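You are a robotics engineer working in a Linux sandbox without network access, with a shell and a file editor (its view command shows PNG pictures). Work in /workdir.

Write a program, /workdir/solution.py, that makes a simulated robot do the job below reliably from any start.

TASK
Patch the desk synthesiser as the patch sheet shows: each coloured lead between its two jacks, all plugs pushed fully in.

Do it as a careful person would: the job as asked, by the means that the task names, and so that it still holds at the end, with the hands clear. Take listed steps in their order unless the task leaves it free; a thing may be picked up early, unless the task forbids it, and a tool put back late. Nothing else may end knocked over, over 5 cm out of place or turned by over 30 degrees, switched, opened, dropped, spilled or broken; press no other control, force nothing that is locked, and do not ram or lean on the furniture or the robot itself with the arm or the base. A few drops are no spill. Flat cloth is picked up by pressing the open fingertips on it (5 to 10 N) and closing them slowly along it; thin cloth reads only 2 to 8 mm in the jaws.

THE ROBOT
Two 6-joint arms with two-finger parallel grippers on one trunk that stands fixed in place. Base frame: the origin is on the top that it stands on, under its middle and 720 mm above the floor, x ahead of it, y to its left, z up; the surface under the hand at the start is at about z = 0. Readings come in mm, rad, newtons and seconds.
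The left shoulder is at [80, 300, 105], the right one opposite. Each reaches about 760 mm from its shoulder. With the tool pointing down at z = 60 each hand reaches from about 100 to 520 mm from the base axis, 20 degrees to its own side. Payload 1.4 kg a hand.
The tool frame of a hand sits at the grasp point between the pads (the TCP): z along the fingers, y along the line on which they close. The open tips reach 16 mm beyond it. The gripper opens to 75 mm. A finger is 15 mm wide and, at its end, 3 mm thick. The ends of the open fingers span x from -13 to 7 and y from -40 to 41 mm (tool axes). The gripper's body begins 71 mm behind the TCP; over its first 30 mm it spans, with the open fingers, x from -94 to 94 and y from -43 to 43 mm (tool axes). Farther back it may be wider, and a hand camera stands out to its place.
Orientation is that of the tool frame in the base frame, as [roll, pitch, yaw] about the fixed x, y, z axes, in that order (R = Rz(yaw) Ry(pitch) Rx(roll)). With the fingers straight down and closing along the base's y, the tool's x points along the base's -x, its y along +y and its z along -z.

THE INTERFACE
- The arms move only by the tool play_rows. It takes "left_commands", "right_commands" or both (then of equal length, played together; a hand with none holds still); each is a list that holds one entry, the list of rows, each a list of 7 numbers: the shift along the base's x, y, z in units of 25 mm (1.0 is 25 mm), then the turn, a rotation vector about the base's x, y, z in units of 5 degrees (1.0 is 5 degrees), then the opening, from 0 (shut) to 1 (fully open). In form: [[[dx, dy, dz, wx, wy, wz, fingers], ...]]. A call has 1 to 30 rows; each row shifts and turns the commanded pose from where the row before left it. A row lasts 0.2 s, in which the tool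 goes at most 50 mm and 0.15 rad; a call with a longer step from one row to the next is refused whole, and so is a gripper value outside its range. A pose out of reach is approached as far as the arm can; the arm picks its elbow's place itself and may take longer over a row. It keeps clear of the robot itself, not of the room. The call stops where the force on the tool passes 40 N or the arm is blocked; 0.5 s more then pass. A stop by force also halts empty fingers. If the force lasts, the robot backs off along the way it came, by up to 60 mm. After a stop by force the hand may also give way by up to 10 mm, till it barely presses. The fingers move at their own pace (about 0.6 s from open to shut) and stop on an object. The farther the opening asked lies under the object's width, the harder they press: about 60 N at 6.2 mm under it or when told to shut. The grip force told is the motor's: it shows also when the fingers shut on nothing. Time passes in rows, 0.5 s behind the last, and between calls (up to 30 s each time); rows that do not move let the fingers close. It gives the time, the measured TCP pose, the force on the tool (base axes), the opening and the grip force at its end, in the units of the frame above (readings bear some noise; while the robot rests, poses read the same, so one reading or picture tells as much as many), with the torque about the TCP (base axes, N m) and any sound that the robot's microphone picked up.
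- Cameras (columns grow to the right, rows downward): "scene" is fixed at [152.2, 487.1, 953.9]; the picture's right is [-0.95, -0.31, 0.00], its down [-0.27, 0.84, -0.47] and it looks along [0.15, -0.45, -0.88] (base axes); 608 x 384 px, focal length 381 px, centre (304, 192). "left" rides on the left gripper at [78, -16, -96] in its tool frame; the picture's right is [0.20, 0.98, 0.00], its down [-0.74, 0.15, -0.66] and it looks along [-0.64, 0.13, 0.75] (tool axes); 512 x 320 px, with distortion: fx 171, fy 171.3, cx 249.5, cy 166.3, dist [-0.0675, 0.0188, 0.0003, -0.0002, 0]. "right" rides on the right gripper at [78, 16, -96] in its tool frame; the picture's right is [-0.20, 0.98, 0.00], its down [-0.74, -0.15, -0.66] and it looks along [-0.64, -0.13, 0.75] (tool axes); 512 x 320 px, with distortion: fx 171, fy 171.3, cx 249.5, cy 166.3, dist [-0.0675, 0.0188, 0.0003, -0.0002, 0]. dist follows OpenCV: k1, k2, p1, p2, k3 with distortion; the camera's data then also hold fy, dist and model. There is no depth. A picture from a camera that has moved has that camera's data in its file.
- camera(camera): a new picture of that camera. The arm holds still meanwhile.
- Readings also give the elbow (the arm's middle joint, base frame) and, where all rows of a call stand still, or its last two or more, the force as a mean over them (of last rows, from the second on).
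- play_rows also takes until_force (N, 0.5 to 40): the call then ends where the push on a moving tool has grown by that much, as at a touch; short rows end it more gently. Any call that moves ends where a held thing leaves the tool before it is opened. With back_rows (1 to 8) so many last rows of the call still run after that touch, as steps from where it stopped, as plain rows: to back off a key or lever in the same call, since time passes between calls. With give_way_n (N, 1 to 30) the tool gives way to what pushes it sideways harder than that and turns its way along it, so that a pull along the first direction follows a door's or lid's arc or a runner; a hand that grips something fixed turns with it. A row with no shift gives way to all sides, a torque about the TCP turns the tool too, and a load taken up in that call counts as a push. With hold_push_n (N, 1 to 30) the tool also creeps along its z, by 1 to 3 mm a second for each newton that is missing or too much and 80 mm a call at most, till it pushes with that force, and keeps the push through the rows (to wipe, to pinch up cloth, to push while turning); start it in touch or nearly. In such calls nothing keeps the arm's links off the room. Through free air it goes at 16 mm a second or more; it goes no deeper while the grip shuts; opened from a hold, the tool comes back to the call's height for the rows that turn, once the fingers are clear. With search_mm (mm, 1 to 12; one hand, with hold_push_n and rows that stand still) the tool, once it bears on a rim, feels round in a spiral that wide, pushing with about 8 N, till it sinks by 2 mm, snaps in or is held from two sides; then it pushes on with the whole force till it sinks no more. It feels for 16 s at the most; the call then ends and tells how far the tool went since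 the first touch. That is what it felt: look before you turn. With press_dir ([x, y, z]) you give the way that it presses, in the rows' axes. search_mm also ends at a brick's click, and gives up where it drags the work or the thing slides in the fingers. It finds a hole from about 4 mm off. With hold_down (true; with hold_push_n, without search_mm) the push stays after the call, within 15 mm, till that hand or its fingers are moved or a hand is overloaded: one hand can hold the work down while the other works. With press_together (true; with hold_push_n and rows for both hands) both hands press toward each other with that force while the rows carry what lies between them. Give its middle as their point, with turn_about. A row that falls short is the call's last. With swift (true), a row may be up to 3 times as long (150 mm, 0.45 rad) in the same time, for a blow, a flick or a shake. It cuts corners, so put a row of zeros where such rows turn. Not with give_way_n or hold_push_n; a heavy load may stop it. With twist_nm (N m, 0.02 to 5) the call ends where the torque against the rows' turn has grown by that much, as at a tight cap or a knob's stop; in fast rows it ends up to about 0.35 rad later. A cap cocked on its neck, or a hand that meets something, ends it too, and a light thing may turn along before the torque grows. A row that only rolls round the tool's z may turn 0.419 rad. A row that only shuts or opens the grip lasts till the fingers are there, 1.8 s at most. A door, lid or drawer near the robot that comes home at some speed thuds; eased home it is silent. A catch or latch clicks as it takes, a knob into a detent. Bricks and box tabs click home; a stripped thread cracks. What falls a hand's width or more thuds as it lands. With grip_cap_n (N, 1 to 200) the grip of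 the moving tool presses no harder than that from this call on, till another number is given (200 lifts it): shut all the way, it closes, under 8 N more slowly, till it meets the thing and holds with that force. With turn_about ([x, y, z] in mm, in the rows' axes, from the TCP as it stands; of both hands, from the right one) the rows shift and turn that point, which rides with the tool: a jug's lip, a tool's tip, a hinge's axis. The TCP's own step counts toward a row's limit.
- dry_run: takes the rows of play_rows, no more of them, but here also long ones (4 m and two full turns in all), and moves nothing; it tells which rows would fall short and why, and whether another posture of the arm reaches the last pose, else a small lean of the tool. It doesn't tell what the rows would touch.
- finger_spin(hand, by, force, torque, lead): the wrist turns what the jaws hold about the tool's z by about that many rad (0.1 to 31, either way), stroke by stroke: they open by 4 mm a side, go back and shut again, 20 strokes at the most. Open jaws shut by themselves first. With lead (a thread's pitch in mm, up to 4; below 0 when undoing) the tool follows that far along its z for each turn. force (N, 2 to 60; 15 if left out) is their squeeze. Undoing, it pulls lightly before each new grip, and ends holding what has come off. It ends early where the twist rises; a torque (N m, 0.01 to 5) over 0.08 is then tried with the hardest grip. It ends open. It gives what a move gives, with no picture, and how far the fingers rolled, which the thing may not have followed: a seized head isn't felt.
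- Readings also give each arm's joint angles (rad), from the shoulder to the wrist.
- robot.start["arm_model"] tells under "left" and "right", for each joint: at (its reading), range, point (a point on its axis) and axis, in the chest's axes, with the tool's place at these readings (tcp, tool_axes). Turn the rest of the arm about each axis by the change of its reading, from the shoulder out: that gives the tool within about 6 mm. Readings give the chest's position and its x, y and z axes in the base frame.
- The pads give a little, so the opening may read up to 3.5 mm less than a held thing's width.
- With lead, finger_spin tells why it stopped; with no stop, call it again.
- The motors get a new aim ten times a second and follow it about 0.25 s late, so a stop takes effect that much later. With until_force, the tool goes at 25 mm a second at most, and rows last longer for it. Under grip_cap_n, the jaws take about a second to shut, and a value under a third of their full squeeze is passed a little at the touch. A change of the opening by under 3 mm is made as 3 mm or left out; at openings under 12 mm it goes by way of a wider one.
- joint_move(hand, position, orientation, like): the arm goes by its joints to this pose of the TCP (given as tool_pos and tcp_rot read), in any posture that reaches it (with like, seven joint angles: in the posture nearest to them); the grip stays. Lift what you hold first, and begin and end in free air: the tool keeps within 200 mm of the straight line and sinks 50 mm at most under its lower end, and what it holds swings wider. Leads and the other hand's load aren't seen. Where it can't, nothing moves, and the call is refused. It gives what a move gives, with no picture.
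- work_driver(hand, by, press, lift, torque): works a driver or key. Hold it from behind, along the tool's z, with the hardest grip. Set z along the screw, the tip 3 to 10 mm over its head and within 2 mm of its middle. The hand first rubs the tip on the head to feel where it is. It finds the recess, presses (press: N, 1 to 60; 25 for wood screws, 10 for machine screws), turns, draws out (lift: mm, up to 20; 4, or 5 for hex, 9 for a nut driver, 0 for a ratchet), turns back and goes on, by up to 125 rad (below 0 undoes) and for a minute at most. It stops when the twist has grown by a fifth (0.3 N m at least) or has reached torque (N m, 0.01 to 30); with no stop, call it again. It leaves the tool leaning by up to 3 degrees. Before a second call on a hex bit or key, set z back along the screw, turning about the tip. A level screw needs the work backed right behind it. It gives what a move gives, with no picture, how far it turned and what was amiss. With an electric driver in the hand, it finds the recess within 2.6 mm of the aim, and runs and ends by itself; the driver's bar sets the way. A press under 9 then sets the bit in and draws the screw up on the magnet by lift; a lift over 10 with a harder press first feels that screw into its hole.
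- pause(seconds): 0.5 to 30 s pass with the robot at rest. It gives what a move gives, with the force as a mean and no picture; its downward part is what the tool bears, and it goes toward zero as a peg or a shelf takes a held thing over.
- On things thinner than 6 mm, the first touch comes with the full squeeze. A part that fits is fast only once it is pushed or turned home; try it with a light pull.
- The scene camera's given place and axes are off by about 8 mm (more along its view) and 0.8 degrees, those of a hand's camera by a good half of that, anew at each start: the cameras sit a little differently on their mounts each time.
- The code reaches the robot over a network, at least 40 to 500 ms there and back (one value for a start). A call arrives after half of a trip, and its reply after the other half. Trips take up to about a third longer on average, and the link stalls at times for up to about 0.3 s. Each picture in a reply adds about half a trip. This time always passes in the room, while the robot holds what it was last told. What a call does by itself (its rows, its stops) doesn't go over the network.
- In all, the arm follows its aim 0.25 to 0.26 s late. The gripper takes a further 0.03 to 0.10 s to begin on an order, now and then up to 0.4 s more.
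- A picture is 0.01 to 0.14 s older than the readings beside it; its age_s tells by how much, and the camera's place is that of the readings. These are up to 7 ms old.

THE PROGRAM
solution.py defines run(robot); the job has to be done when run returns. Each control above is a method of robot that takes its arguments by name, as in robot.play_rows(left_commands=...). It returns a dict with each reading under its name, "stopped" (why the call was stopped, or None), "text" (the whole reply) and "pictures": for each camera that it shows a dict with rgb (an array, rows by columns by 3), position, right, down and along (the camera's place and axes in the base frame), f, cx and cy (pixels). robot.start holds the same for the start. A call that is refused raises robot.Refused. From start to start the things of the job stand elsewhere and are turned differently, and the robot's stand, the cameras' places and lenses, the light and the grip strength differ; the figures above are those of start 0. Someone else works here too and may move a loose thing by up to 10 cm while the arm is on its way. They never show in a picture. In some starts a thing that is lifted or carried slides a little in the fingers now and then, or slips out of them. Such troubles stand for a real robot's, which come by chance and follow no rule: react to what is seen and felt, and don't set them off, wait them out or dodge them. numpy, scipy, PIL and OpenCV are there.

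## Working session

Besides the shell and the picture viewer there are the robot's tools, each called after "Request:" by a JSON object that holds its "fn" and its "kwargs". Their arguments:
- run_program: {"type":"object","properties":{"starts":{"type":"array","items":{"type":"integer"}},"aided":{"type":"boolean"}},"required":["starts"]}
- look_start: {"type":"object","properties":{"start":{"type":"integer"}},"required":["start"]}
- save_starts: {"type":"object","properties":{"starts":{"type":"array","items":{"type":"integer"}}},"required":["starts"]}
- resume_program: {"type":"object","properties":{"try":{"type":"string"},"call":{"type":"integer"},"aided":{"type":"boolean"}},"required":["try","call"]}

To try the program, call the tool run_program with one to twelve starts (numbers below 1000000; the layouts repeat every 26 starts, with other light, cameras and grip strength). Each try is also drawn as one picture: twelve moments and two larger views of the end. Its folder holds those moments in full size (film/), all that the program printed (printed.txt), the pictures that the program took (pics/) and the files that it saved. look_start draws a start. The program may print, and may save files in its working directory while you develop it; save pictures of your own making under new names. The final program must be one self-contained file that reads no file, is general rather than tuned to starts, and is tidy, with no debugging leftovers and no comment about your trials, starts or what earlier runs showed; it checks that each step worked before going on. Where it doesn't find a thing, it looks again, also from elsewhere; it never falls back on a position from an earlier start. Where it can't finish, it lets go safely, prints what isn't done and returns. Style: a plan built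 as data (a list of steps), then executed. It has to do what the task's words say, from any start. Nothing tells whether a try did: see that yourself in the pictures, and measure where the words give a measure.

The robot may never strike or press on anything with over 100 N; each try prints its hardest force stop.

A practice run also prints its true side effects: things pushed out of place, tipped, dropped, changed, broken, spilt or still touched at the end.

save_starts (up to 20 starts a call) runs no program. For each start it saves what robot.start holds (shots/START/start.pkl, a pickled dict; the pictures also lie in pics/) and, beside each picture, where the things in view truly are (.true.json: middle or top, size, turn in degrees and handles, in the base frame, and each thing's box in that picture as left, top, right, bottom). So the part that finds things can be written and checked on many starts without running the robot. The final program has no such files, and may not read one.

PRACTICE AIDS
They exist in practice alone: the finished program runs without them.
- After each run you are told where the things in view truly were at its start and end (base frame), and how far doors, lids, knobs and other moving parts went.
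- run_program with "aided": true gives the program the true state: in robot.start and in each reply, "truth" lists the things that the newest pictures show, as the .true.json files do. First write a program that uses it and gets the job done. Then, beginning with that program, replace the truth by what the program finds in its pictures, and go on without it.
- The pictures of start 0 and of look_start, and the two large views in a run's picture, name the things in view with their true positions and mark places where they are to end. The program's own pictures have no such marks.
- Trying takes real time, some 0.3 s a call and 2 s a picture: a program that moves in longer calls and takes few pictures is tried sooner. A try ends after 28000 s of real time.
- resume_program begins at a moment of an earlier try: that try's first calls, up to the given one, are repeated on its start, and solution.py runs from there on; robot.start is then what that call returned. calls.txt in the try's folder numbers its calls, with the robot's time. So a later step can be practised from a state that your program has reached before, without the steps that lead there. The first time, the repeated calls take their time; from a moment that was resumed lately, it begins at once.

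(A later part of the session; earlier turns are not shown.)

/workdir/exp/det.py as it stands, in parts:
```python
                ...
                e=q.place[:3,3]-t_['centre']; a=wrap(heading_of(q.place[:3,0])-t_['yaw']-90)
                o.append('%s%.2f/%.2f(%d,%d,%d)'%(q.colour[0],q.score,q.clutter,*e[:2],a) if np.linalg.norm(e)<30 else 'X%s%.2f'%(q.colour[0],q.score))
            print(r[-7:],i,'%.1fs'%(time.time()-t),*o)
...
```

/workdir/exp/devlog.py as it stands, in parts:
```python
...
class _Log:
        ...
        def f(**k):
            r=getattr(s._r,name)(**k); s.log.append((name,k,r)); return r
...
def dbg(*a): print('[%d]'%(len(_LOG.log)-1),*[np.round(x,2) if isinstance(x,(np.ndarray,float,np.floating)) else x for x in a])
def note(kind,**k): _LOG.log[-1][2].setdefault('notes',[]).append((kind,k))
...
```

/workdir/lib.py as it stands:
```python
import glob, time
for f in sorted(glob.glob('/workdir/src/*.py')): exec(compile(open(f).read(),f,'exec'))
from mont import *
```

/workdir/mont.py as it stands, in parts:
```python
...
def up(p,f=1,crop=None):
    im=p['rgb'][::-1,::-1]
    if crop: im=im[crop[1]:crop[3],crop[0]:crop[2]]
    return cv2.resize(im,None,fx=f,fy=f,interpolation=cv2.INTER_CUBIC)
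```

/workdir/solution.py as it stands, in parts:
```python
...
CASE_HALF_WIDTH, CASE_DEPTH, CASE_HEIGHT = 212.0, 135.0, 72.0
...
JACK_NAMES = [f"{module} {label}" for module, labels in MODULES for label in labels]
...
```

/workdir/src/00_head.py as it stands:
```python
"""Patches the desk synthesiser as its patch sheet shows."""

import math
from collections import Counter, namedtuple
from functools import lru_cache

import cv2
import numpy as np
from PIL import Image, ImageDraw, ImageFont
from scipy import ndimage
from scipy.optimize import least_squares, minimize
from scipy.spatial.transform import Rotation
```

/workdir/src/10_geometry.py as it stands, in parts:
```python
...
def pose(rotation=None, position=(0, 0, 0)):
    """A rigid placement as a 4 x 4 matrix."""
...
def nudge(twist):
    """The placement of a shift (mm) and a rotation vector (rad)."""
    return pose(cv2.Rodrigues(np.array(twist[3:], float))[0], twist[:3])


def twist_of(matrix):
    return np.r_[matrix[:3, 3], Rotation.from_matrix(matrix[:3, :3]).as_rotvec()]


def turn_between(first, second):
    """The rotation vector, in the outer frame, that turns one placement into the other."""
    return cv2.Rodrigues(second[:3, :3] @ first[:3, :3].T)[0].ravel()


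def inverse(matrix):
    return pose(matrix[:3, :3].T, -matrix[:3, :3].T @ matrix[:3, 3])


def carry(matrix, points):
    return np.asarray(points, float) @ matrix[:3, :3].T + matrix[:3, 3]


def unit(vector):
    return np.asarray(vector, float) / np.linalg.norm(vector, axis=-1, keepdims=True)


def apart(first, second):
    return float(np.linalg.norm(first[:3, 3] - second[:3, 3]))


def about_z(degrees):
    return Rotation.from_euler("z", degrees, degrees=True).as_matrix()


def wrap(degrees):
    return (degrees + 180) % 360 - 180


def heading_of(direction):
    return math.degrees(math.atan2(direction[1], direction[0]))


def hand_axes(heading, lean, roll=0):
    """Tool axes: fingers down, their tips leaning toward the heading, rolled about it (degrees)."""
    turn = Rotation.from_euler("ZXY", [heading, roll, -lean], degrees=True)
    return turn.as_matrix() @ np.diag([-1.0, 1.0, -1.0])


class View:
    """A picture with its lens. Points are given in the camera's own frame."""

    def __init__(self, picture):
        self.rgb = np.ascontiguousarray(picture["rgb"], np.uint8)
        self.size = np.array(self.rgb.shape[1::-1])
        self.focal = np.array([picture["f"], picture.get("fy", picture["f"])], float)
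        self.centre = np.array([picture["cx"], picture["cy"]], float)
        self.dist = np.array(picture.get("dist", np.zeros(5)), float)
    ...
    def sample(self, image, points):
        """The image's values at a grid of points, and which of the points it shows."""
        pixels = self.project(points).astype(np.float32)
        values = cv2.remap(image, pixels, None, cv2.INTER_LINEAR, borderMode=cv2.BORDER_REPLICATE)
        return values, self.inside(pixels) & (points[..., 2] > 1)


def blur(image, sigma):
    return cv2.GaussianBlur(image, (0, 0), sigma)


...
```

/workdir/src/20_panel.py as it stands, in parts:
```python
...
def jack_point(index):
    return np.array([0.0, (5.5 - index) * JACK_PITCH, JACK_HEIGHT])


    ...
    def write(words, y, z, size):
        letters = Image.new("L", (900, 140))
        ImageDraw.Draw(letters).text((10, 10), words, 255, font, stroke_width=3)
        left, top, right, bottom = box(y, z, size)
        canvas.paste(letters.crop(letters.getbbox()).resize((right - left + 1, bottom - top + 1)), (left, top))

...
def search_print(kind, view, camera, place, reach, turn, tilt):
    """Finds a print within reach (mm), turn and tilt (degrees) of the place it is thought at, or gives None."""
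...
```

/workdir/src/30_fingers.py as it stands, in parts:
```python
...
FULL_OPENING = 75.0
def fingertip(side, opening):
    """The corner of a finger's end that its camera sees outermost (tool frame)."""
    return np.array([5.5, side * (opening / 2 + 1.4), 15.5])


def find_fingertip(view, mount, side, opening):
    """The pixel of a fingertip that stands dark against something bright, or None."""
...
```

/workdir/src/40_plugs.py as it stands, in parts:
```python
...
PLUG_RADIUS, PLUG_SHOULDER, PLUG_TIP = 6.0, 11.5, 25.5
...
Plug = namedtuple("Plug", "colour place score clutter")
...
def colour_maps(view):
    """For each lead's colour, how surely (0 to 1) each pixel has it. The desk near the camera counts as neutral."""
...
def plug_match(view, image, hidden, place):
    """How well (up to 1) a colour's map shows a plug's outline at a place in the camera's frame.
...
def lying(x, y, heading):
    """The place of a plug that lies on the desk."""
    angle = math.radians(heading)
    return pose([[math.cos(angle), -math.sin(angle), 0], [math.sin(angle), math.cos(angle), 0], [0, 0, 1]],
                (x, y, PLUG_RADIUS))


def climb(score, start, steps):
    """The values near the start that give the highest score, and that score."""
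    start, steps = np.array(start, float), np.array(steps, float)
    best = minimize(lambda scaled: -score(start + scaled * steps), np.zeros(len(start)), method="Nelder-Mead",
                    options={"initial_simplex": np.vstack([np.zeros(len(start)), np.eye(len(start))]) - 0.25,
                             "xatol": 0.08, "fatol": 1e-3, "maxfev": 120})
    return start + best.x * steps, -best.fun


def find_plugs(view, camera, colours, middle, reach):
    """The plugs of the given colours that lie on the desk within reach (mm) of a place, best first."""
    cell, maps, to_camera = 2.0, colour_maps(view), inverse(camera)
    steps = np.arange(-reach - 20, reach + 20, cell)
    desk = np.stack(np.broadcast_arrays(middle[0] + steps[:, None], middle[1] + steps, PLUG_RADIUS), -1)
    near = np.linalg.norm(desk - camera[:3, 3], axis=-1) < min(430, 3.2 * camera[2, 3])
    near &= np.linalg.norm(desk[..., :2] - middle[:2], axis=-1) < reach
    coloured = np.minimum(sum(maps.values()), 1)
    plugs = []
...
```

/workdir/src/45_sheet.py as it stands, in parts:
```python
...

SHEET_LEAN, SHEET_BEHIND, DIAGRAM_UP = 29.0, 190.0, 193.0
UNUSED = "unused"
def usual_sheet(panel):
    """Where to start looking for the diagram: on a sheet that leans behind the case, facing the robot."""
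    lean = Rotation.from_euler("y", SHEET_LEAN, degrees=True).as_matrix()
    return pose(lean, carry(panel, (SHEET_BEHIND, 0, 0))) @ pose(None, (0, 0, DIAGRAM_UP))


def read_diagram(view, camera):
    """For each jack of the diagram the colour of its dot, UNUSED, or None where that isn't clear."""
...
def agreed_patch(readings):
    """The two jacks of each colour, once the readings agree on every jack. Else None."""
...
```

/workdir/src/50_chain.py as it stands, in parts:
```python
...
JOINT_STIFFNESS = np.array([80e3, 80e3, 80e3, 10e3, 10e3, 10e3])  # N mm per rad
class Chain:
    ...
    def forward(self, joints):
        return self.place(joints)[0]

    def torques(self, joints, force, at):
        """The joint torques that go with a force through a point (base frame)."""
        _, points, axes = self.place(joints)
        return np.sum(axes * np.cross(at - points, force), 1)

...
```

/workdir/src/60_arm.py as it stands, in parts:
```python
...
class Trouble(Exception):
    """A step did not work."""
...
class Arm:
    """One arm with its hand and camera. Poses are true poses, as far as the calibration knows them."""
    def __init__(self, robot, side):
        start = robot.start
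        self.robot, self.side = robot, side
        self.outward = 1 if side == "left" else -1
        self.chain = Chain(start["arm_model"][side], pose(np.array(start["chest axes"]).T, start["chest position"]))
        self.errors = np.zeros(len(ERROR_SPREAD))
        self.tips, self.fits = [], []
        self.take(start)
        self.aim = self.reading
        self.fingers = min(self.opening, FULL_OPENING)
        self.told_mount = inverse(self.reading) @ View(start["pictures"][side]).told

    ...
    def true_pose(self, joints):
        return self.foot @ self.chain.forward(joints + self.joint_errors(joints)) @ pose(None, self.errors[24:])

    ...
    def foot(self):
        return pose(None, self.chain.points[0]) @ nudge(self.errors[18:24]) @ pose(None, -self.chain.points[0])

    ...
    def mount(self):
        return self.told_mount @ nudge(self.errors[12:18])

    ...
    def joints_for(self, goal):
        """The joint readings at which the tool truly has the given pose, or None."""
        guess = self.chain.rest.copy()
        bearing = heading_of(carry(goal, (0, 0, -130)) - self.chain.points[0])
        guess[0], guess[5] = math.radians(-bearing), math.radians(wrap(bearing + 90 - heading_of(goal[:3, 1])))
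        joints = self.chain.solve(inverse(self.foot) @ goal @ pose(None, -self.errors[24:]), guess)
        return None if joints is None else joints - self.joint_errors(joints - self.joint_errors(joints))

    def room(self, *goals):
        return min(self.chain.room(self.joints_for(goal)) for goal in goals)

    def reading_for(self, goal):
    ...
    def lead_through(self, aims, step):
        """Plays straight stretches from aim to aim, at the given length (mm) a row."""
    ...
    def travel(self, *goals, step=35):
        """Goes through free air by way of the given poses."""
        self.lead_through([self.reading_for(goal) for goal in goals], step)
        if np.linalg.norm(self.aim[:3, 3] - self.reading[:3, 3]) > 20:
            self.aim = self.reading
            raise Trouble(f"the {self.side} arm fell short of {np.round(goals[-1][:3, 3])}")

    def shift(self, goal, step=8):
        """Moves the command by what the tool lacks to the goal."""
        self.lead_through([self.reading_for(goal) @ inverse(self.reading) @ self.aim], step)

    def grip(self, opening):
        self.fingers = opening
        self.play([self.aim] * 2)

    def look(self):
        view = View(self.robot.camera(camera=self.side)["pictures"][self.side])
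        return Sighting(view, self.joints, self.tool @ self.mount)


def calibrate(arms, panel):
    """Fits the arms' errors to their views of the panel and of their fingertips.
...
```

```bash
cd /workdir && sed -i 's/SHEET_LEAN, SHEET_BEHIND, DIAGRAM_UP = 29.0/SHEET_LEAN, SHEET_BEHIND, DIAGRAM_UP = 28.0/' src/45_sheet.py && python3 - <<'E'
p='/workdir/src/60_arm.py'; s=open(p).read()
s=s.replace('''    def room(self, *goals):
        return min(self.chain.room(self.joints_for(goal)) for goal in goals)
''','''    def reaches(self, *goals):
        """Whether the poses leave room in the joints, and between the camera and the arm's own foot."""
        for goal in goals:
            camera = carry(goal @ self.told_mount, (0, 0, 0)) - self.chain.points[0]
            if camera[2] < 135 and math.hypot(*camera[:2]) < 104 or self.chain.room(self.joints_for(goal)) < 0.1:
                return False
        return True
''')
s=s.replace('''    def grip(self, opening):''','''    def settle(self, goal, miss, tries=4):
        """Nudges the hand until miss(), its distance from the goal in tolerances, is under 1."""
        for _ in range(tries):
            if miss() < 1:
                return
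            self.shift(goal)

    def press(self, goal, force, at, step=10):
        """Commands the pose beyond the goal at which the soft joints put a force through a point, unbent."""
        joints = self.joints_for(goal)
        if joints is None:
            raise Trouble(f"the {self.side} hand can't press there")
        bent = joints + self.chain.torques(joints, force, at) / JOINT_STIFFNESS
        return self.lead_through([self.chain.forward(bent) @ self.slack], step)

    def note_slack(self):
        """Remembers how far the hand rests from its command, so that pressing starts without a jump."""
        self.slack = inverse(self.reading) @ self.aim

    def grip(self, opening):''')
s=s.replace("        self.aim = self.reading\n        self.fingers =","        self.aim, self.slack = self.reading, np.eye(4)\n        self.fingers =")
open(p,'w').write(s)
p='/workdir/src/10_geometry.py'; s=open(p).read()
s=s.replace('''class View:''','''def hand_pose(x, y, z, heading, lean, roll=0):
    return pose(hand_axes(heading, lean, roll), (x, y, z))


def moved(matrix, shift):
    return pose(None, shift) @ matrix


def at_height(matrix, z):
    return moved(matrix, (0, 0, z - matrix[2, 3]))


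def on_desk(matrix):
    return pose(about_z(heading_of(matrix[:3, 0])), (*matrix[:2, 3], 0))


class View:''')
open(p,'w').write(s)
p='/workdir/src/40_plugs.py'; s=open(p).read()
a=s.index("def find_plugs")
s=s[:a]+'''class PlugPicture:
    """A picture, sorted by the leads' colours."""

    def __init__(self, view):
        self.view, self.maps = view, colour_maps(view)
        self.coloured = np.minimum(sum(self.maps.values()), 1)
        self.others = {colour: np.maximum(self.coloured - image, 0) for colour, image in self.maps.items()}

    def match(self, colour, place):
        return plug_match(self.view, self.maps[colour], self.others[colour], place)

    def fit(self, colour, placing, start, steps, doubt=np.inf):
        """The values of placing(values), a place in the camera's frame, that suit the picture, and their score."""
        def score(values):
            return self.match(colour, placing(values))[0] - 0.003 * np.sum(((values - start) / doubt) ** 2)

        values = climb(score, start, steps)
        return values, self.match(colour, placing(values))[1]

    def fit_lying(self, colour, camera, guess):
        """The plug that lies near a guess (x, y, heading), with how much cord is on and beside it."""
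        to_camera = inverse(camera)
        values, score = self.fit(colour, lambda values: to_camera @ lying(*values), np.array(guess), (3, 3, 8))
        local = to_camera @ lying(*values)
        beside = np.stack(np.broadcast_arrays(np.arange(-18.0, 8)[:, None], np.r_[-19:-10, 11:20], 0.0), -1)
        above = np.stack(np.broadcast_arrays(np.arange(-16.0, 20)[:, None], np.arange(-5.0, 6), 5.0), -1)
        clutter = (self.view.sample(self.coloured, carry(local, beside))[0].mean()
                   + 2 * self.view.sample(self.others[colour], carry(local, above))[0].mean())
        return Plug(colour, lying(*values), score, float(clutter))

    def cords(self, camera, points):
        """How much each point of a grid on the desk is covered by leads. Unseen points count as a little covered."""
        covered, shown = self.view.sample(self.coloured, carry(inverse(camera), points))
        return np.where(shown, covered, 0.05)

    def find(self, camera, colours, middle, reach):
        """The plugs of the given colours that lie on the desk within reach (mm) of a place, best first."""
        cell, to_camera = 2.0, inverse(camera)
        steps = np.arange(-reach - 20, reach + 20, cell)
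        desk = np.stack(np.broadcast_arrays(middle[0] + steps[:, None], middle[1] + steps, PLUG_RADIUS), -1)
        near = np.linalg.norm(desk - camera[:3, 3], axis=-1) < min(430, 3.2 * camera[2, 3])
        near &= np.linalg.norm(desk[..., :2] - middle[:2], axis=-1) < reach
        plugs = []
        for colour in colours:
            top, shown = self.view.sample(self.maps[colour], carry(to_camera, desk))
            thick = (blur(top * shown, 4.5 / cell) - 1.1 * blur(top * shown, 14 / cell)) * near
            peaks = np.argwhere((thick == ndimage.maximum_filter(thick, 7)) & (thick > 0.2))
            for peak in sorted(peaks, key=lambda peak: -thick[tuple(peak)])[:12]:
                guesses = [(*carry(lying(*desk[tuple(peak)][:2], heading), (ahead, 0, 0))[:2], heading)
                           for heading in range(-180, 180, 15) for ahead in (-4, 4)]
                scores = [self.match(colour, to_camera @ lying(*guess))[0] for guess in guesses]
                if max(scores) > 0.5:
                    ranked = [guesses[index] for index in np.argsort(scores)[::-1]]
                    turned = next(guess for guess in ranked if abs(wrap(guess[2] - ranked[0][2])) > 90)
                    plugs += [self.fit_lying(colour, camera, guess) for guess in (ranked[0], turned)]
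        kept = []
        for plug in sorted(plugs, key=lambda plug: -plug.score):
            if plug.score > 0.65 and all(apart(plug.place, other.place) > (11 if plug.colour == other.colour else 7)
                                         for other in kept):
                kept.append(plug)
        return kept
'''
s=s.replace('"""The values near the start that give the highest score, and that score."""','"""The values near the start that give the highest score."""').replace("return start + best.x * steps, -best.fun","return start + best.x * steps")
open(p,'w').write(s)
E
cat > src/70_bench.py <<'E'
# ---------------------------------------------------------------- getting to know the bench

def hand_points(opening):
    """Points on the outside of the fingers, the gripper's body and the camera's bracket (tool frame)."""
    fingers = [(x, side * (opening / 2 + 3 + 9 * part), 16 - 76 * part) for part in np.linspace(0, 1, 7)
               for x in np.linspace(-4 - 46 * part, 7 + 20 * part, 3) for side in (1, -1)]
    body = [(x, y, z) for x in (-70, -25, 20, 60, 96) for y in (-43, 0, 43) for z in (-71, -105)]
    return np.array(fingers + body)


def box_distance(points, low, high):
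    beyond = np.maximum(np.array(low) - points, points - np.array(high))
    return np.linalg.norm(np.maximum(beyond, 0), axis=-1) + np.minimum(beyond.max(-1), 0)


class Bench:
    """The two arms, where the synthesiser and the sheet stand, and what the sheet asks for."""

    def __init__(self, robot):
        self.arms = [Arm(robot, side) for side in ("left", "right")]
        self.panel = pose(None, (335, 0, 0))
        self.sheet = None
        self.patch = {}
        self.high_views = []
        self.busy = None

    def case_distance(self, points):
        return box_distance(carry(inverse(self.panel), points), (-2, -CASE_HALF_WIDTH, -50),
                            (CASE_DEPTH, CASE_HALF_WIDTH, CASE_HEIGHT))

    def clearance(self, tool, opening):
        """How far (mm) the hand stays from the synthesiser and the sheet."""
        points = carry(tool, hand_points(opening))
        sheet = usual_sheet(self.panel) if self.sheet is None else self.sheet
        return min(self.case_distance(points).min(),
                   box_distance(carry(inverse(sheet), points), (-5, -215, -220), (150, 215, 115)).min())

    def rise(self, arm, height):
        """Lifts the hand straight up, leaning it as the wrist needs for that."""
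        tool = arm.tool
        if tool[2, 3] < height - 10:
            heading = heading_of(tool[:3, 1]) - 90
            choices = [at_height(tool, height)] + [hand_pose(*tool[:2, 3], height, heading * part, 28) for part in (1, 0.5, 0)]
            arm.travel(next((choice for choice in choices if arm.reaches(choice)), choices[-1]))

    def park(self, arm):
        self.rise(arm, 120)
        arm.travel(hand_pose(320, arm.outward * 320, 200, 0, 35))

    def use(self, arm):
        """Gets the other arm out of the way."""
        if self.busy not in (None, arm):
            self.park(self.busy)
        self.busy = arm

    def measure_fingers(self, arm):
        """Looks at the fingertips against the wall, which tells how the camera sits on the hand."""
        self.use(arm)
        for opening, y, z, heading in ((75, 260, 290, -5), (45, 190, 290, -10), (75, 300, 330, 0), (60, 200, 340, 10)):
            arm.fingers = opening
            arm.travel(hand_pose(390, arm.outward * y, z, arm.outward * heading, 76))
            sighting = arm.look()
            note('tips',opening=arm.opening)
            self.high_views.append((arm, sighting))
            for side in (1, -1):
                pixel = find_fingertip(sighting.view, arm.told_mount, side, arm.opening)
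                if pixel is not None:
                    arm.tips.append((sighting.view, fingertip(side, arm.opening), pixel))
            if len(arm.tips) >= 4:
                return
        raise Trouble(f"the {arm.side} fingertips don't show")

    def find_panel(self, arm):
        """Searches for the panel from well above and before it. Gives the sighting and the fit."""
        for x, y, heading in ((240, 110, 0), (220, 20, 0), (270, 170, -15), (190, 110, 0)):
            arm.travel(hand_pose(x, arm.outward * y, 140, arm.outward * heading, 45))
            sighting = arm.look()
            fit = search_print(PANEL, sighting.view, sighting.camera, self.panel, 120, 20, 9)
            if fit:
                return sighting, fit
        raise Trouble("the synthesiser's panel wasn't found")

    def measure_arm(self, arm):
        """Looks at the panel from several sides and learns from that how the arm's readings are off."""
        self.use(arm)
        arm.fingers, arm.fits, out = 30, [], arm.outward
        sighting, fit = self.find_panel(arm)
        views = [(-60, out * 150, 90, 0, 28), (-70, out * 220, 110, -out * 30, 28), (-70, out * 60, 110, out * 22, 22),
                 (-60, -out * 30, 80, 0, 35), (-100, out * 100, 110, 0, 40), (-50, out * 90, 120, -out * 15, 30)]
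        while True:
            if fit:
                arm.fits.append((sighting.joints, fit))
                note('cal',fit=tuple(fit))
                self.panel, misfit = calibrate(self.arms, self.panel)
                dbg(arm.side,'cal',fit.support,misfit,twist_of(self.panel)*[1,1,1,57.3,57.3,57.3])
                if misfit > 7:
                    raise Trouble("the views of the panel disagree")
            goals = [self.panel @ hand_pose(*view) for view in views]
            usable = [index for index, goal in enumerate(goals) if arm.reaches(goal)]
            if len(arm.fits) == 5 or not usable:
                break
            arm.travel(goals[usable[0]])
            del views[usable[0]]
            sighting = arm.look()
            fit = search_print(PANEL, sighting.view, sighting.camera, self.panel, 16, 4, 3)
        if len(arm.fits) < 3:
            raise Trouble(f"the {arm.side} camera saw the panel too seldom")

    def read_sheet(self):
        """Reads the diagram from the views taken so far, then from more places until they agree."""
        readings = []
        places = [(arm, hand_pose(x, arm.outward * y, z, -arm.outward * heading, 70))
                  for x, y, z, heading in ((20, 150, 290, 12), (0, 30, 300, 0), (60, 240, 300, 30), (-50, 100, 250, 5))
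                  for arm in self.arms]
        views = list(self.high_views)
        while views or places:
            if views:
                arm, sighting = views.pop(0)
            else:
                arm, place = places.pop(0)
                if not arm.reaches(self.panel @ place):
                    continue
                self.use(arm)
                self.rise(arm, 150)
                arm.travel(self.panel @ place)
                sighting = arm.look()
            camera = arm.true_pose(sighting.joints) @ arm.mount
            if self.sheet is None:
                fit = search_print(SHEET, sighting.view, camera, usual_sheet(self.panel), 130, 12, 0)
            else:
                fit = search_print(SHEET, sighting.view, camera, self.sheet, 12, 0, 0)
            self.sheet = camera @ inverse(fit.camera) if fit else None
            if fit:
                readings.append(read_diagram(sighting.view, fit.camera))
                dbg('sheet',fit.support,''.join((x or '?')[0] for x in readings[-1]))
                self.patch = agreed_patch(readings)
                if self.patch:
                    return
        raise Trouble("the patch sheet couldn't be read")

    def sight_panel(self, arm):
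        """A picture and the panel's pose as this hand sees it from here. Follows a synthesiser that was moved."""
        sighting = arm.look()
        for reach, turn, tilt in ((5, 0, 0), (120, 20, 0)):
            fit = search_print(PANEL, sighting.view, sighting.camera, self.panel, reach, turn, tilt)
            if fit:
                seen = sighting.camera @ inverse(fit.camera)
                note('panel',fit=tuple(fit),camera=sighting.camera)
                if apart(seen, self.panel) > 10 or np.linalg.norm(turn_between(seen, self.panel)) > 0.05:
                    dbg('panel moved',twist_of(inverse(self.panel)@seen),fit.support)
                    self.panel = on_desk(seen)
                return sighting, seen
        raise Trouble("the panel doesn't show")
E
cat > src/80_job.py <<'E'
# ---------------------------------------------------------------- handling the leads

LEAN = 28.0                 # the fingers' lean that keeps them off the panel when a plug is home
GRIP_AHEAD = 8.0            # how far the plug's middle lies ahead of the TCP
GRIP_OPENING = 28.0
HOVER, CARRY_HEIGHT = 55.0, 105.0
STAND_OFF, PIN_LENGTH = 12.0, 14.0
CORD_LENGTH = 400.0
SURE_SCORE = 0.8
PUSHES = (7, 11, 14, 17, 20)  # N
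POKES = [(0, 0), (0, 1.8), (0, -1.8), (1.8, 0), (-1.8, 0), (1.8, 2.8), (-1.8, -2.8), (-1.8, 2.8), (1.8, -2.8),
         (0, 4.2), (0, -4.2)]   # mm to the left and up

Grasp = namedtuple("Grasp", "arm flipped lean roll")


def lowest_tip(tool, opening):
    return carry(tool, [fingertip(side, opening) + (0.5, 0, 0.5) for side in (1, -1)])[:, 2].min()


def grasp_pose(place, grasp):
    """The hand's pose with its fingertips on the desk, either side of a lying plug."""
    ahead = 0 if grasp.flipped else GRIP_AHEAD * grasp.lean / LEAN
    tool = pose(hand_axes(180 * grasp.flipped, grasp.lean), (-ahead, 0, 0))
    tool = at_height(tool, -PLUG_RADIUS - lowest_tip(tool, 0))
    tool = place @ nudge([0, 0, 0, math.radians(grasp.roll), 0, 0]) @ tool
    return moved(tool, (0, 0, -lowest_tip(tool, GRIP_OPENING)))


def between_fingers(held):
    """A plug's place in the tool frame once the flat pads have lined it up."""
    axis = unit(held[:3, 0] * (1, 0, 1))
    across = np.array([0.0, 1.0, 0.0])
    return pose(np.column_stack([axis, across, np.cross(axis, across)]), held[:3, 3] * (1, 0, 1))


def jack_place(jack, depth, roll=0, aside=(0, 0)):
    """The place, in the panel frame, of a plug whose tip is so deep in a jack."""
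    return nudge([*(jack_point(jack) + (depth - PLUG_TIP, *aside)), math.radians(roll), 0, 0])


class Job(Bench):
    """Finds the plugs, and takes them to their jacks."""

    def __init__(self, robot):
        super().__init__(robot)
        self.loose = []
        self.seated = {}

    # Finding plugs.

    def viewpoints(self):
        spots = ((-10, 320, 0), (110, 330, 0), (-80, 130, 0), (-90, 300, 35), (-170, 130, 0), (20, 360, 40), (-150, 220, -40))
        for arm in self.arms:
            for x, y, heading in spots:
                for lean, height in ((10, 140), (22, 140), (30, 120)):
                    goal = self.panel @ hand_pose(x, arm.outward * y, height, arm.outward * heading, lean)
                    if arm.reaches(goal) and self.clearance(goal, FULL_OPENING) > 20:
                        yield arm, goal
                        break

    def is_loose(self, plug, camera):
        """False for what only seems to lie on the desk: a plug in its jack, or something on the case."""
        sight = unit(plug.place[:3, 3] - camera[:3, 3])
        for jack, colour in self.seated.items():
            offset = (self.panel @ jack_place(jack, PIN_LENGTH))[:3, 3] - camera[:3, 3]
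            if colour == plug.colour and np.linalg.norm(np.cross(offset, sight)) < 14:
                return False
        return self.case_distance(plug.place[:3, 3]) > 0

    def spot_plugs(self, arm, colours, reach=300):
        """Looks from where the hand is, and updates what is known of the loose plugs."""
        sighting = arm.look()
        found = PlugPicture(sighting.view).find(sighting.camera, colours, arm.tool[:3, 3], reach)
        found = [plug for plug in found if self.is_loose(plug, sighting.camera)]
        note('plugs',found=[tuple(p) for p in found],camera=sighting.camera)
        dbg(arm.side,'sees',*['%s%.2f/%.2f(%d,%d,%d)'%(p.colour[0],p.score,p.clutter,*p.place[:2,3],heading_of(p.place[:3,0])) for p in found])
        for colour in colours:
            fresh = [plug for plug in found if plug.colour == colour and plug.score > SURE_SCORE]
            older = [plug for plug in self.loose if plug.colour == colour
                     and all(apart(plug.place, other.place) > 20 for other in fresh)]
            count = 2 - list(self.seated.values()).count(colour)
            self.loose = [plug for plug in self.loose if plug.colour != colour] + (fresh + older)[:count]
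        return found

    def look_from(self, arm, goal, colours):
        self.use(arm)
        self.rise(arm, CARRY_HEIGHT)
        arm.fingers = FULL_OPENING
        arm.travel(goal)
        return self.spot_plugs(arm, colours)

    def survey(self):
        """Looks over the desk until a plug of every colour is known."""
        viewpoints = list(self.viewpoints())
        per_arm = [[view for view in viewpoints if view[0] is arm] for arm in self.arms[::-1]]
        for arm, goal in [view for start in (0, 2) for views in per_arm for view in views[start:start + 2]]:
            if all(sum(plug.colour == colour for plug in self.loose) == 2 for colour in self.patch):
                return
            self.look_from(arm, goal, self.patch)

    def find_plugs(self, colour, jack):
        """Loose plugs of a colour, looked for first where they were last seen."""
        hints = [plug.place for plug in self.loose if plug.colour == colour] or [self.panel @ jack_place(jack, -60)]
        viewpoints = sorted(self.viewpoints(), key=lambda view: apart(view[1] @ pose(None, (-20, 0, 100)), hints[0]))
        doubtful = []
        for arm, goal in viewpoints:
            found = self.look_from(arm, goal, [colour])
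            if any(plug.score > SURE_SCORE for plug in found):
                return [plug for plug in found if plug.score > SURE_SCORE]
            doubtful += found
        if not doubtful:
            raise Trouble(f"no loose {colour} plug was found")
        return sorted(doubtful, key=lambda plug: -plug.score)[:1]

    # Choosing how to take a plug.

    def jack_roll(self, arm, jack):
        """The least roll with which the hand can put a plug into the jack, or None."""
        held = inverse(grasp_pose(lying(0, 0, 0), Grasp(arm, False, LEAN, 0))) @ lying(0, 0, 0)
        for roll in (0, 10, -10, 20, -20):
            goals = [self.panel @ jack_place(jack, depth, roll) @ inverse(held) for depth in (-STAND_OFF, PIN_LENGTH + 25)]
            if arm.reaches(*goals, at_height(goals[0], CARRY_HEIGHT)):
                return roll
        return None

    def choose_grasp(self, plugs, jack):
        """The plug and the grasp that promise the least trouble, and whether that grasp can insert it."""
        choices = []
        for arm in self.arms:
            inserts = self.jack_roll(arm, jack)
            for plug in plugs:
                for flipped, lean, roll in product((False, True), (LEAN, 14, 2), (0, 12, -12)):
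                    grasp = Grasp(arm, flipped, lean, roll)
                    tool = grasp_pose(plug.place, grasp)
                    gap = min(self.clearance(moved(tool, (0, 0, up)), GRIP_OPENING) for up in (0, HOVER))
                    if gap > 1 and arm.reaches(tool, moved(tool, (0, 0, HOVER))):
                        direct = inserts is not None and lean == LEAN and not flipped
                        cost = (10 * plug.clutter + abs(roll) / 20 + max(0, 12 - gap) / 4 + 2 * flipped + (LEAN - lean) / 20
                                + (abs(inserts) / 25 if direct else 4) - arm.outward * plug.place[1, 3] / 1000)
                        choices.append((cost, plug, grasp, direct))
        if not choices:
            raise Trouble(f"the {plugs[0].colour} plug lies where no hand can take it")
        return min(choices, key=lambda choice: choice[0])[1:]

    # Picking up and laying down.

    def touch_down(self, arm, goal):
        """Lowers the hand until the desk stops it, and eases off."""
        arm.shift(moved(goal, (0, 0, 10)))
        for deeper in (5, 10, 15):
            arm.lead_through([moved(arm.aim, (0, 0, goal[2, 3] - deeper - arm.tool[2, 3] - (deeper > 5)))], 5)
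            short = arm.tool[2, 3] - (goal[2, 3] - deeper)
            if short > 3:
                break
        dbg('touch',deeper,short,lowest_tip(arm.tool,arm.opening),arm.force,(arm.reading[:3,3]-arm.aim[:3,3]))

    def pick(self, plug, grasp):
        """Takes a plug off the desk. Gives its place in the tool frame, or None if it no longer lies there."""
        arm, colour = grasp.arm, plug.colour
        self.use(arm)
        self.rise(arm, CARRY_HEIGHT)
        hover = moved(grasp_pose(plug.place, grasp), (0, 0, HOVER))
        arm.fingers = GRIP_OPENING
        arm.travel(*[goal for goal in (at_height(hover, CARRY_HEIGHT), hover) if arm.reaches(goal)])
        near = [other for other in self.spot_plugs(arm, [colour], 130) if apart(other.place, plug.place) < 15
                and other.place[:3, 0] @ plug.place[:3, 0] > 0.9]
        if not near:
            self.loose = [other for other in self.loose if apart(other.place, plug.place) > 15]
            return None
        place = near[0].place
        for _ in range(3):
            self.touch_down(arm, grasp_pose(place, grasp))
            sighting = arm.look()
            desk = lowest_tip(arm.tool, arm.opening)
            camera = moved(sighting.camera, (0, 0, -desk))
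            seen = PlugPicture(sighting.view).fit_lying(colour, camera, (*place[:2, 3], heading_of(place[:3, 0])))
            note('down',found=[tuple(seen)],camera=camera)
            place = seen.place if seen.score > 0.65 else place
            off = twist_of(inverse(grasp_pose(place, grasp)) @ moved(arm.tool, (0, 0, -desk)))
            slip = (arm.tool[:3, 3] - grasp_pose(place, grasp)[:3, 3]) @ place[:3, :3]
            dbg('down',seen.score,seen.clutter,slip,np.degrees(off[3:]),desk)
            if abs(slip[0]) < 2.5 and abs(slip[1]) < 4 and np.linalg.norm(off[3:]) < 0.14:
                break
            arm.shift(moved(arm.tool, (0, 0, 10)))
        place = moved(place, (0, 0, desk))
        arm.grip(0)
        self.loose = [other for other in self.loose if other.colour != colour or apart(other.place, place) > 15]
        if not 9 < arm.opening < 13:
            raise Trouble(f"the fingers closed to {arm.opening} mm, not on the {colour} plug")
        return between_fingers(inverse(arm.tool) @ place)

    def carry_to(self, arm, colour, goal):
        """Carries a plug round the front of the case to a pose, keeping its cord slack."""
        start = arm.tool
        here = carry(inverse(self.panel), start[:3, 3])
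        tied = [carry(self.panel, jack_point(jack) - (60, 0, 0)) for jack, other in self.seated.items() if other == colour]
        toward = unit(((tied[0] if tied else goal[:3, 3]) - start[:3, 3]) * (1, 1, 0) + 1e-6)
        lifted = moved(start, (0, 0, 45) + 8 * toward)
        route = [lifted]
        if here[0] > -50:
            lane = carry(self.panel, (-50, math.copysign(min(abs(here[1]), CASE_HALF_WIDTH + 50), here[1]), CARRY_HEIGHT))
            route += [moved(at_height(lifted, CARRY_HEIGHT), 0.25 * (lane - lifted[:3, 3]) * (1, 1, 0)),
                      pose(goal[:3, :3], lane)]
        route = [pose_ for pose_ in route if arm.reaches(pose_)] + [at_height(goal, CARRY_HEIGHT)]
        arm.travel(route[0], step=12)
        if len(route) > 1:
            arm.travel(*route[1:], step=22)
        if not 9 < arm.opening < 13:
            raise Trouble(f"the {colour} plug slipped out of the fingers")

    def lay_down(self, arm, colour, held, jack):
        """Lays a held plug on a clear spot before the panel, turned as far toward its jack as the wrist allows."""
        takers = [other for other in self.arms if self.jack_roll(other, jack) is not None]
        upright = between_fingers(held) if held[0, 2] < 0 else held @ nudge([0, 0, 0, math.pi, 0, 0])
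        spots = []
        for x, y, turn in product((-90, -130), range(-240, 241, 30), (0, 30, -30, 60, -60, 90, -90, 120, -120)):
            place = self.panel @ lying(x, y, turn)
            tool = place @ inverse(upright)
            cost = abs(turn) / 30 + abs(y - jack_point(jack)[1]) / 150 + apart(tool, arm.tool) / 400
            spots.append((cost, place, tool))
        usable = []
        for cost, place, tool in sorted(spots, key=lambda spot: spot[0]):
            if len(usable) < 12 and arm.reaches(tool, at_height(tool, CARRY_HEIGHT)) and any(
                    other.reaches(grasp_pose(moved(place, (0, -other.outward * 25, 0)), Grasp(other, False, LEAN, 0)))
                    for other in takers):
                usable.append((cost, place, tool))
        if not usable:
            raise Trouble(f"there is no spot to lay the {colour} plug down")
        self.carry_to(arm, colour, usable[0][2])
        sighting = arm.look()
        picture = PlugPicture(sighting.view)
        area = np.stack(np.broadcast_arrays(np.arange(-30.0, 30, 2)[:, None], np.arange(-22.0, 23, 2), -4.0), -1)
        _, place, tool = min(usable, key=lambda spot: spot[0] + 30 * picture.cords(sighting.camera, carry(spot[1], area)).mean())
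        dbg('lay',place[:2,3],heading_of(place[:3,0]))
        arm.travel(at_height(tool, CARRY_HEIGHT), moved(tool, (0, 0, 25)), step=20)
        arm.shift(moved(tool, (0, 0, -1)))
        arm.grip(GRIP_OPENING)
        arm.travel(moved(tool, (0, 0, HOVER)), step=15)
        self.loose.insert(0, Plug(colour, place, 0, 0))

    # Inserting.

    def check_hold(self, arm, colour, held, view):
        """The plug's place in the fingers as the picture shows it, and how well that fits."""
        local = inverse(arm.mount) @ held
        sight = unit(local[:3, 3])
        across = local[:3, 1]
        picture = PlugPicture(view)

        def placing(values):
            return moved(local, values[0] * np.cross(sight, across) + values[1] * across)

        values, score = picture.fit(colour, placing, np.zeros(2), (1.5, 1), np.array([3, 0.7]))
        dbg('hold',values,score,arm.opening)
        note('hold',held=held,fit=arm.mount@placing(values),mount=arm.mount,tool=arm.tool,colour=colour)
        return arm.mount @ placing(values), np.linalg.norm(values), score

    def push_home(self, arm, held, jack, panel, roll, aside):
        """Pushes the held plug straight at the jack, harder and harder. Tells whether it went home."""
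        def tip():
            return carry(inverse(panel) @ arm.tool @ held, (PLUG_TIP, 0, 0)) - jack_point(jack)

        def goal(depth):
            return panel @ jack_place(jack, depth, roll, aside) @ inverse(held)

        arm.settle(goal(-4), lambda: max(np.linalg.norm(tip()[1:] - aside) / 0.7, abs(tip()[0] + 4) / 2.5))
        dbg('aimed',aside,tip())
        arm.note_slack()
        home = False
        for force in PUSHES:
            depth = max(tip()[0], 0) + 1
            heard = arm.press(goal(depth), force * panel[:3, 0], carry(panel, jack_point(jack)))
            dbg('push',force,tip(),arm.force,heard)
            home = bool(heard) or tip()[0] > PIN_LENGTH + 1.5
            if home or force > 10 and tip()[0] < 5:
                break
        note('pushed',tip=tip(),home=home)
        rest = tip()[0] - 1 if home else -5
        arm.press(goal(min(tip()[0], PIN_LENGTH)), np.zeros(3), np.zeros(3), 25)
        if not home:
            arm.press(goal(rest), np.zeros(3), np.zeros(3))
        dbg('eased',tip(),arm.force)
        return home

    def insert(self, arm, colour, held, jack):
        """Takes the held plug to its jack and pushes it home. Tells whether that worked."""
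        roll = self.jack_roll(arm, jack)

        def before(panel):
            return panel @ jack_place(jack, -STAND_OFF, roll) @ inverse(held)

        self.carry_to(arm, colour, before(self.panel))
        _, panel = self.sight_panel(arm)
        arm.travel(*([at_height(before(panel), CARRY_HEIGHT)] if apart(at_height(before(panel), CARRY_HEIGHT), arm.tool) > 15 else []),
                   before(panel), step=15)
        sighting, panel = self.sight_panel(arm)
        held, shifted, score = self.check_hold(arm, colour, held, sighting.view)
        if score < 0.6 or shifted > 4:
            return False
        for aside in POKES:
            if self.push_home(arm, held, jack, panel, roll, np.array(aside)):
                self.seated[jack] = colour
                arm.grip(GRIP_OPENING - 4)
                arm.travel(moved(arm.tool, (0, 0, 25) - 6 * panel[:3, 0]), at_height(before(panel), CARRY_HEIGHT), step=15)
                return True
        return False

    def seating(self, sighting, panel, jack):
        """How well the picture shows the jack's plug, and how far (mm) it stands out from home."""
        local = inverse(sighting.camera) @ panel
        values, score = PlugPicture(sighting.view).fit(
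            self.seated[jack], lambda values: local @ jack_place(jack, PIN_LENGTH - values[0], 0, (values[1], 0)),
            np.zeros(2), (3, 1), np.array([10, 1]))
        dbg('seating',jack,values,score)
        return score, values[0]

    def connect(self, colour, jack):
        """Puts a loose plug of the colour into the jack, laying it down and taking it anew where needed."""
        for _ in range(6):
            known = [plug for plug in self.loose if plug.colour == colour and plug.score > 0]
            if not known or colour in self.seated.values():
                known = self.find_plugs(colour, jack)
            plug, grasp, direct = self.choose_grasp(known, jack)
            dbg('take',colour,plug.place[:2,3],heading_of(plug.place[:3,0]),grasp.arm.side,grasp[1:],direct)
            held = self.pick(plug, grasp)
            if held is None:
                continue
            if direct and self.insert(grasp.arm, colour, held, jack):
                self.seating(*self.sight_panel(grasp.arm), jack)
                return
            self.lay_down(grasp.arm, colour, held, jack)
        raise Trouble(f"the {colour} plug didn't go into {JACK_NAMES[jack]}")

    def let_go(self):
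        for arm in self.arms:
            if arm.fingers < GRIP_OPENING / 2:
                arm.grip(GRIP_OPENING)
            self.rise(arm, CARRY_HEIGHT)

    def connections(self):
        """The colours and jacks in a good order: leads that lie on top or before the panel first."""
        def rank(colour):
            plugs = [plug for plug in self.loose if plug.colour == colour]
            before = [carry(inverse(self.panel), plug.place[:3, 3]) - (-100, 0, 0) for plug in plugs]
            return (sum(max(plug.clutter - 0.08, 0) for plug in plugs) * 10 + 2 - len(plugs)
                    + min((np.linalg.norm(point) for point in before), default=0) / 500)

        order = []
        for colour in sorted(self.patch, key=rank):
            side = sum(carry(inverse(self.panel), plug.place[:3, 3])[1] for plug in self.loose if plug.colour == colour)
            order += [(colour, jack) for jack in sorted(self.patch[colour], reverse=bool(side < 0))]
        return order
E
cat > src/90_run.py <<'E'
# ---------------------------------------------------------------- the plan

Step = namedtuple("Step", "name action arguments")


def execute(job, plan, tries=3):
    """Carries out the steps. Gives the names of those that didn't work."""
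    failed = []
    for step in plan:
        for _ in range(tries):
            try:
                dbg('STEP',step.name)
                step.action(*step.arguments)
                break
            except (Trouble, job.refusal) as trouble:
                print(f"{step.name}: {trouble}")
                job.let_go()
        else:
            failed.append(step.name)
    return failed


def run(robot):
    job = Job(robot)
    job.refusal = robot.Refused
    plan = [Step(f"park the {arm.side} arm", job.park, (arm,)) for arm in job.arms]
    for arm in job.arms:
        plan += [Step(f"measure the {arm.side} fingers", job.measure_fingers, (arm,)),
                 Step(f"measure the {arm.side} arm", job.measure_arm, (arm,))]
    plan += [Step("read the sheet", job.read_sheet, ()), Step("look over the desk", job.survey, ())]
    failed = execute(job, plan)
    if not failed:
        failed = execute(job, [Step(f"{colour} lead into {JACK_NAMES[jack]}", job.connect, (colour, jack))
                               for colour, jack in job.connections()], 2)
    for arm in job.arms:
        job.park(arm)
    print("Not done: " + "; ".join(failed) if failed else "The synthesiser is patched.")
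E
sed -i 's/^from functools import lru_cache/from functools import lru_cache\nfrom itertools import product/' src/00_head.py; ./mk.sh; python3 - <<'E'
import sys; sys.path.insert(0,'/workdir')
from lib import *
class R: pass
r=R(); r.start=start(2); j=Job(r); j.panel=pose(about_z(-1),(386,39,0))
t=time.time(); print([(a.side,g[:3,3].round()) for a,g in j.viewpoints()],time.time()-t)
print([[j.jack_roll(a,k) for k in range(12)] for a in j.arms],time.time()-t)
print(grasp_pose(lying(0,0,0),Grasp(None,False,28,0))[:3,3],grasp_pose(lying(0,0,0),Grasp(None,False,28,12))[:3,3])
print(j.choose_grasp([Plug('red',lying(526,451,-4),.9,0)],0)[1:],time.time()-t)
h=between_fingers(inverse(grasp_pose(lying(0,0,0),Grasp(None,False,28,0)))@lying(0,0,0)); print(h.round(2))
print(j.clearance(j.panel@jack_place(3,14)@inverse(h),11))
E
```

```text
[('left', array([382., 359., 140.])), ('left', array([502., 367., 140.])), ('left', array([308., 170., 140.])), ('left', array([301., 341., 140.])), ('left', array([218., 172., 140.])), ('left', array([412., 399., 140.])), ('left', array([240., 262., 140.])), ('right', array([ 370., -281.,  140.])), ('right', array([ 490., -293.,  140.])), ('right', array([304., -90., 140.])), ('right', array([ 291., -259.,  140.])), ('right', array([214., -88., 140.])), ('right', array([ 400., -321.,  140.])), ('right', array([ 232., -178.,  140.]))] 0.03737831115722656
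[[0, 0, 0, 0, 0, 0, 0, 0, 0, 0, 0, -10], [None, 20, 10, 10, 0, 0, 0, 0, 0, 0, 0, 0]] 0.2847716808319092
[-8.          0.         16.94399086] [-8.         -2.27538364 19.77556405]
(Grasp(arm=<lib.Arm object at 0x7f10233d8d70>, flipped=False, lean=28.0, roll=0), True) 0.544607400894165
[[-0.88  0.   -0.47 -1.93]
 [ 0.    1.    0.    0.  ]
 [ 0.47  0.   -0.88 13.42]
 [ 0.    0.    0.    1.  ]]
4.12329569227502
```

```bash
cd /workdir; ls; wc -l src/*.py; cat mk.sh; cat exp/devlog.py
```

```text
__pycache__
exp
geo.py
lib.py
mk.sh
mont.py
pics
runs
shots
solution.py
src
start0
tmp
   13 src/00_head.py
  120 src/10_geometry.py
  140 src/20_panel.py
   29 src/30_fingers.py
  156 src/40_plugs.py
   42 src/45_sheet.py
   61 src/50_chain.py
  180 src/60_arm.py
  153 src/70_bench.py
  353 src/80_job.py
   37 src/90_run.py
 1284 total
#!/bin/bash
# dev build: mk.sh [experiment]
cd /workdir; python3 - "$@" <<'P'
import glob,sys
parts=[open(f).read().strip('\n') for f in sorted(glob.glob('src/*.py'))+sys.argv[1:]+['exp/devlog.py']]
open('solution.py','w').write('\n\n\n'.join(parts)+'\n')
P
python3 -m py_compile solution.py
import pickle as _pickle, time as _time, traceback as _tb
class _Log:
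    def __init__(s,robot):
        s._r=robot; s.start=robot.start; s.Refused=robot.Refused; s.log=[('start',{},robot.start)]
    def __getattr__(s,name):
        def f(**k):
            r=getattr(s._r,name)(**k); s.log.append((name,k,r)); return r
        return f
_LOG=None
def dbg(*a): print('[%d]'%(len(_LOG.log)-1),*[np.round(x,2) if isinstance(x,(np.ndarray,float,np.floating)) else x for x in a])
def note(kind,**k): _LOG.log[-1][2].setdefault('notes',[]).append((kind,k))
_run=run
def run(robot):
    global _LOG
    np.set_printoptions(linewidth=200,suppress=True)
    _LOG=_Log(robot); t=_time.time()
    try: _run(_LOG)
    except Exception: _tb.print_exc(file=__import__('sys').stdout)
    finally:
        _pickle.dump(_LOG.log,open('log.pkl','wb')); print('calls',len(_LOG.log),'real %.0f s'%(_time.time()-t),'cpu %.0f'%_time.process_time())
```

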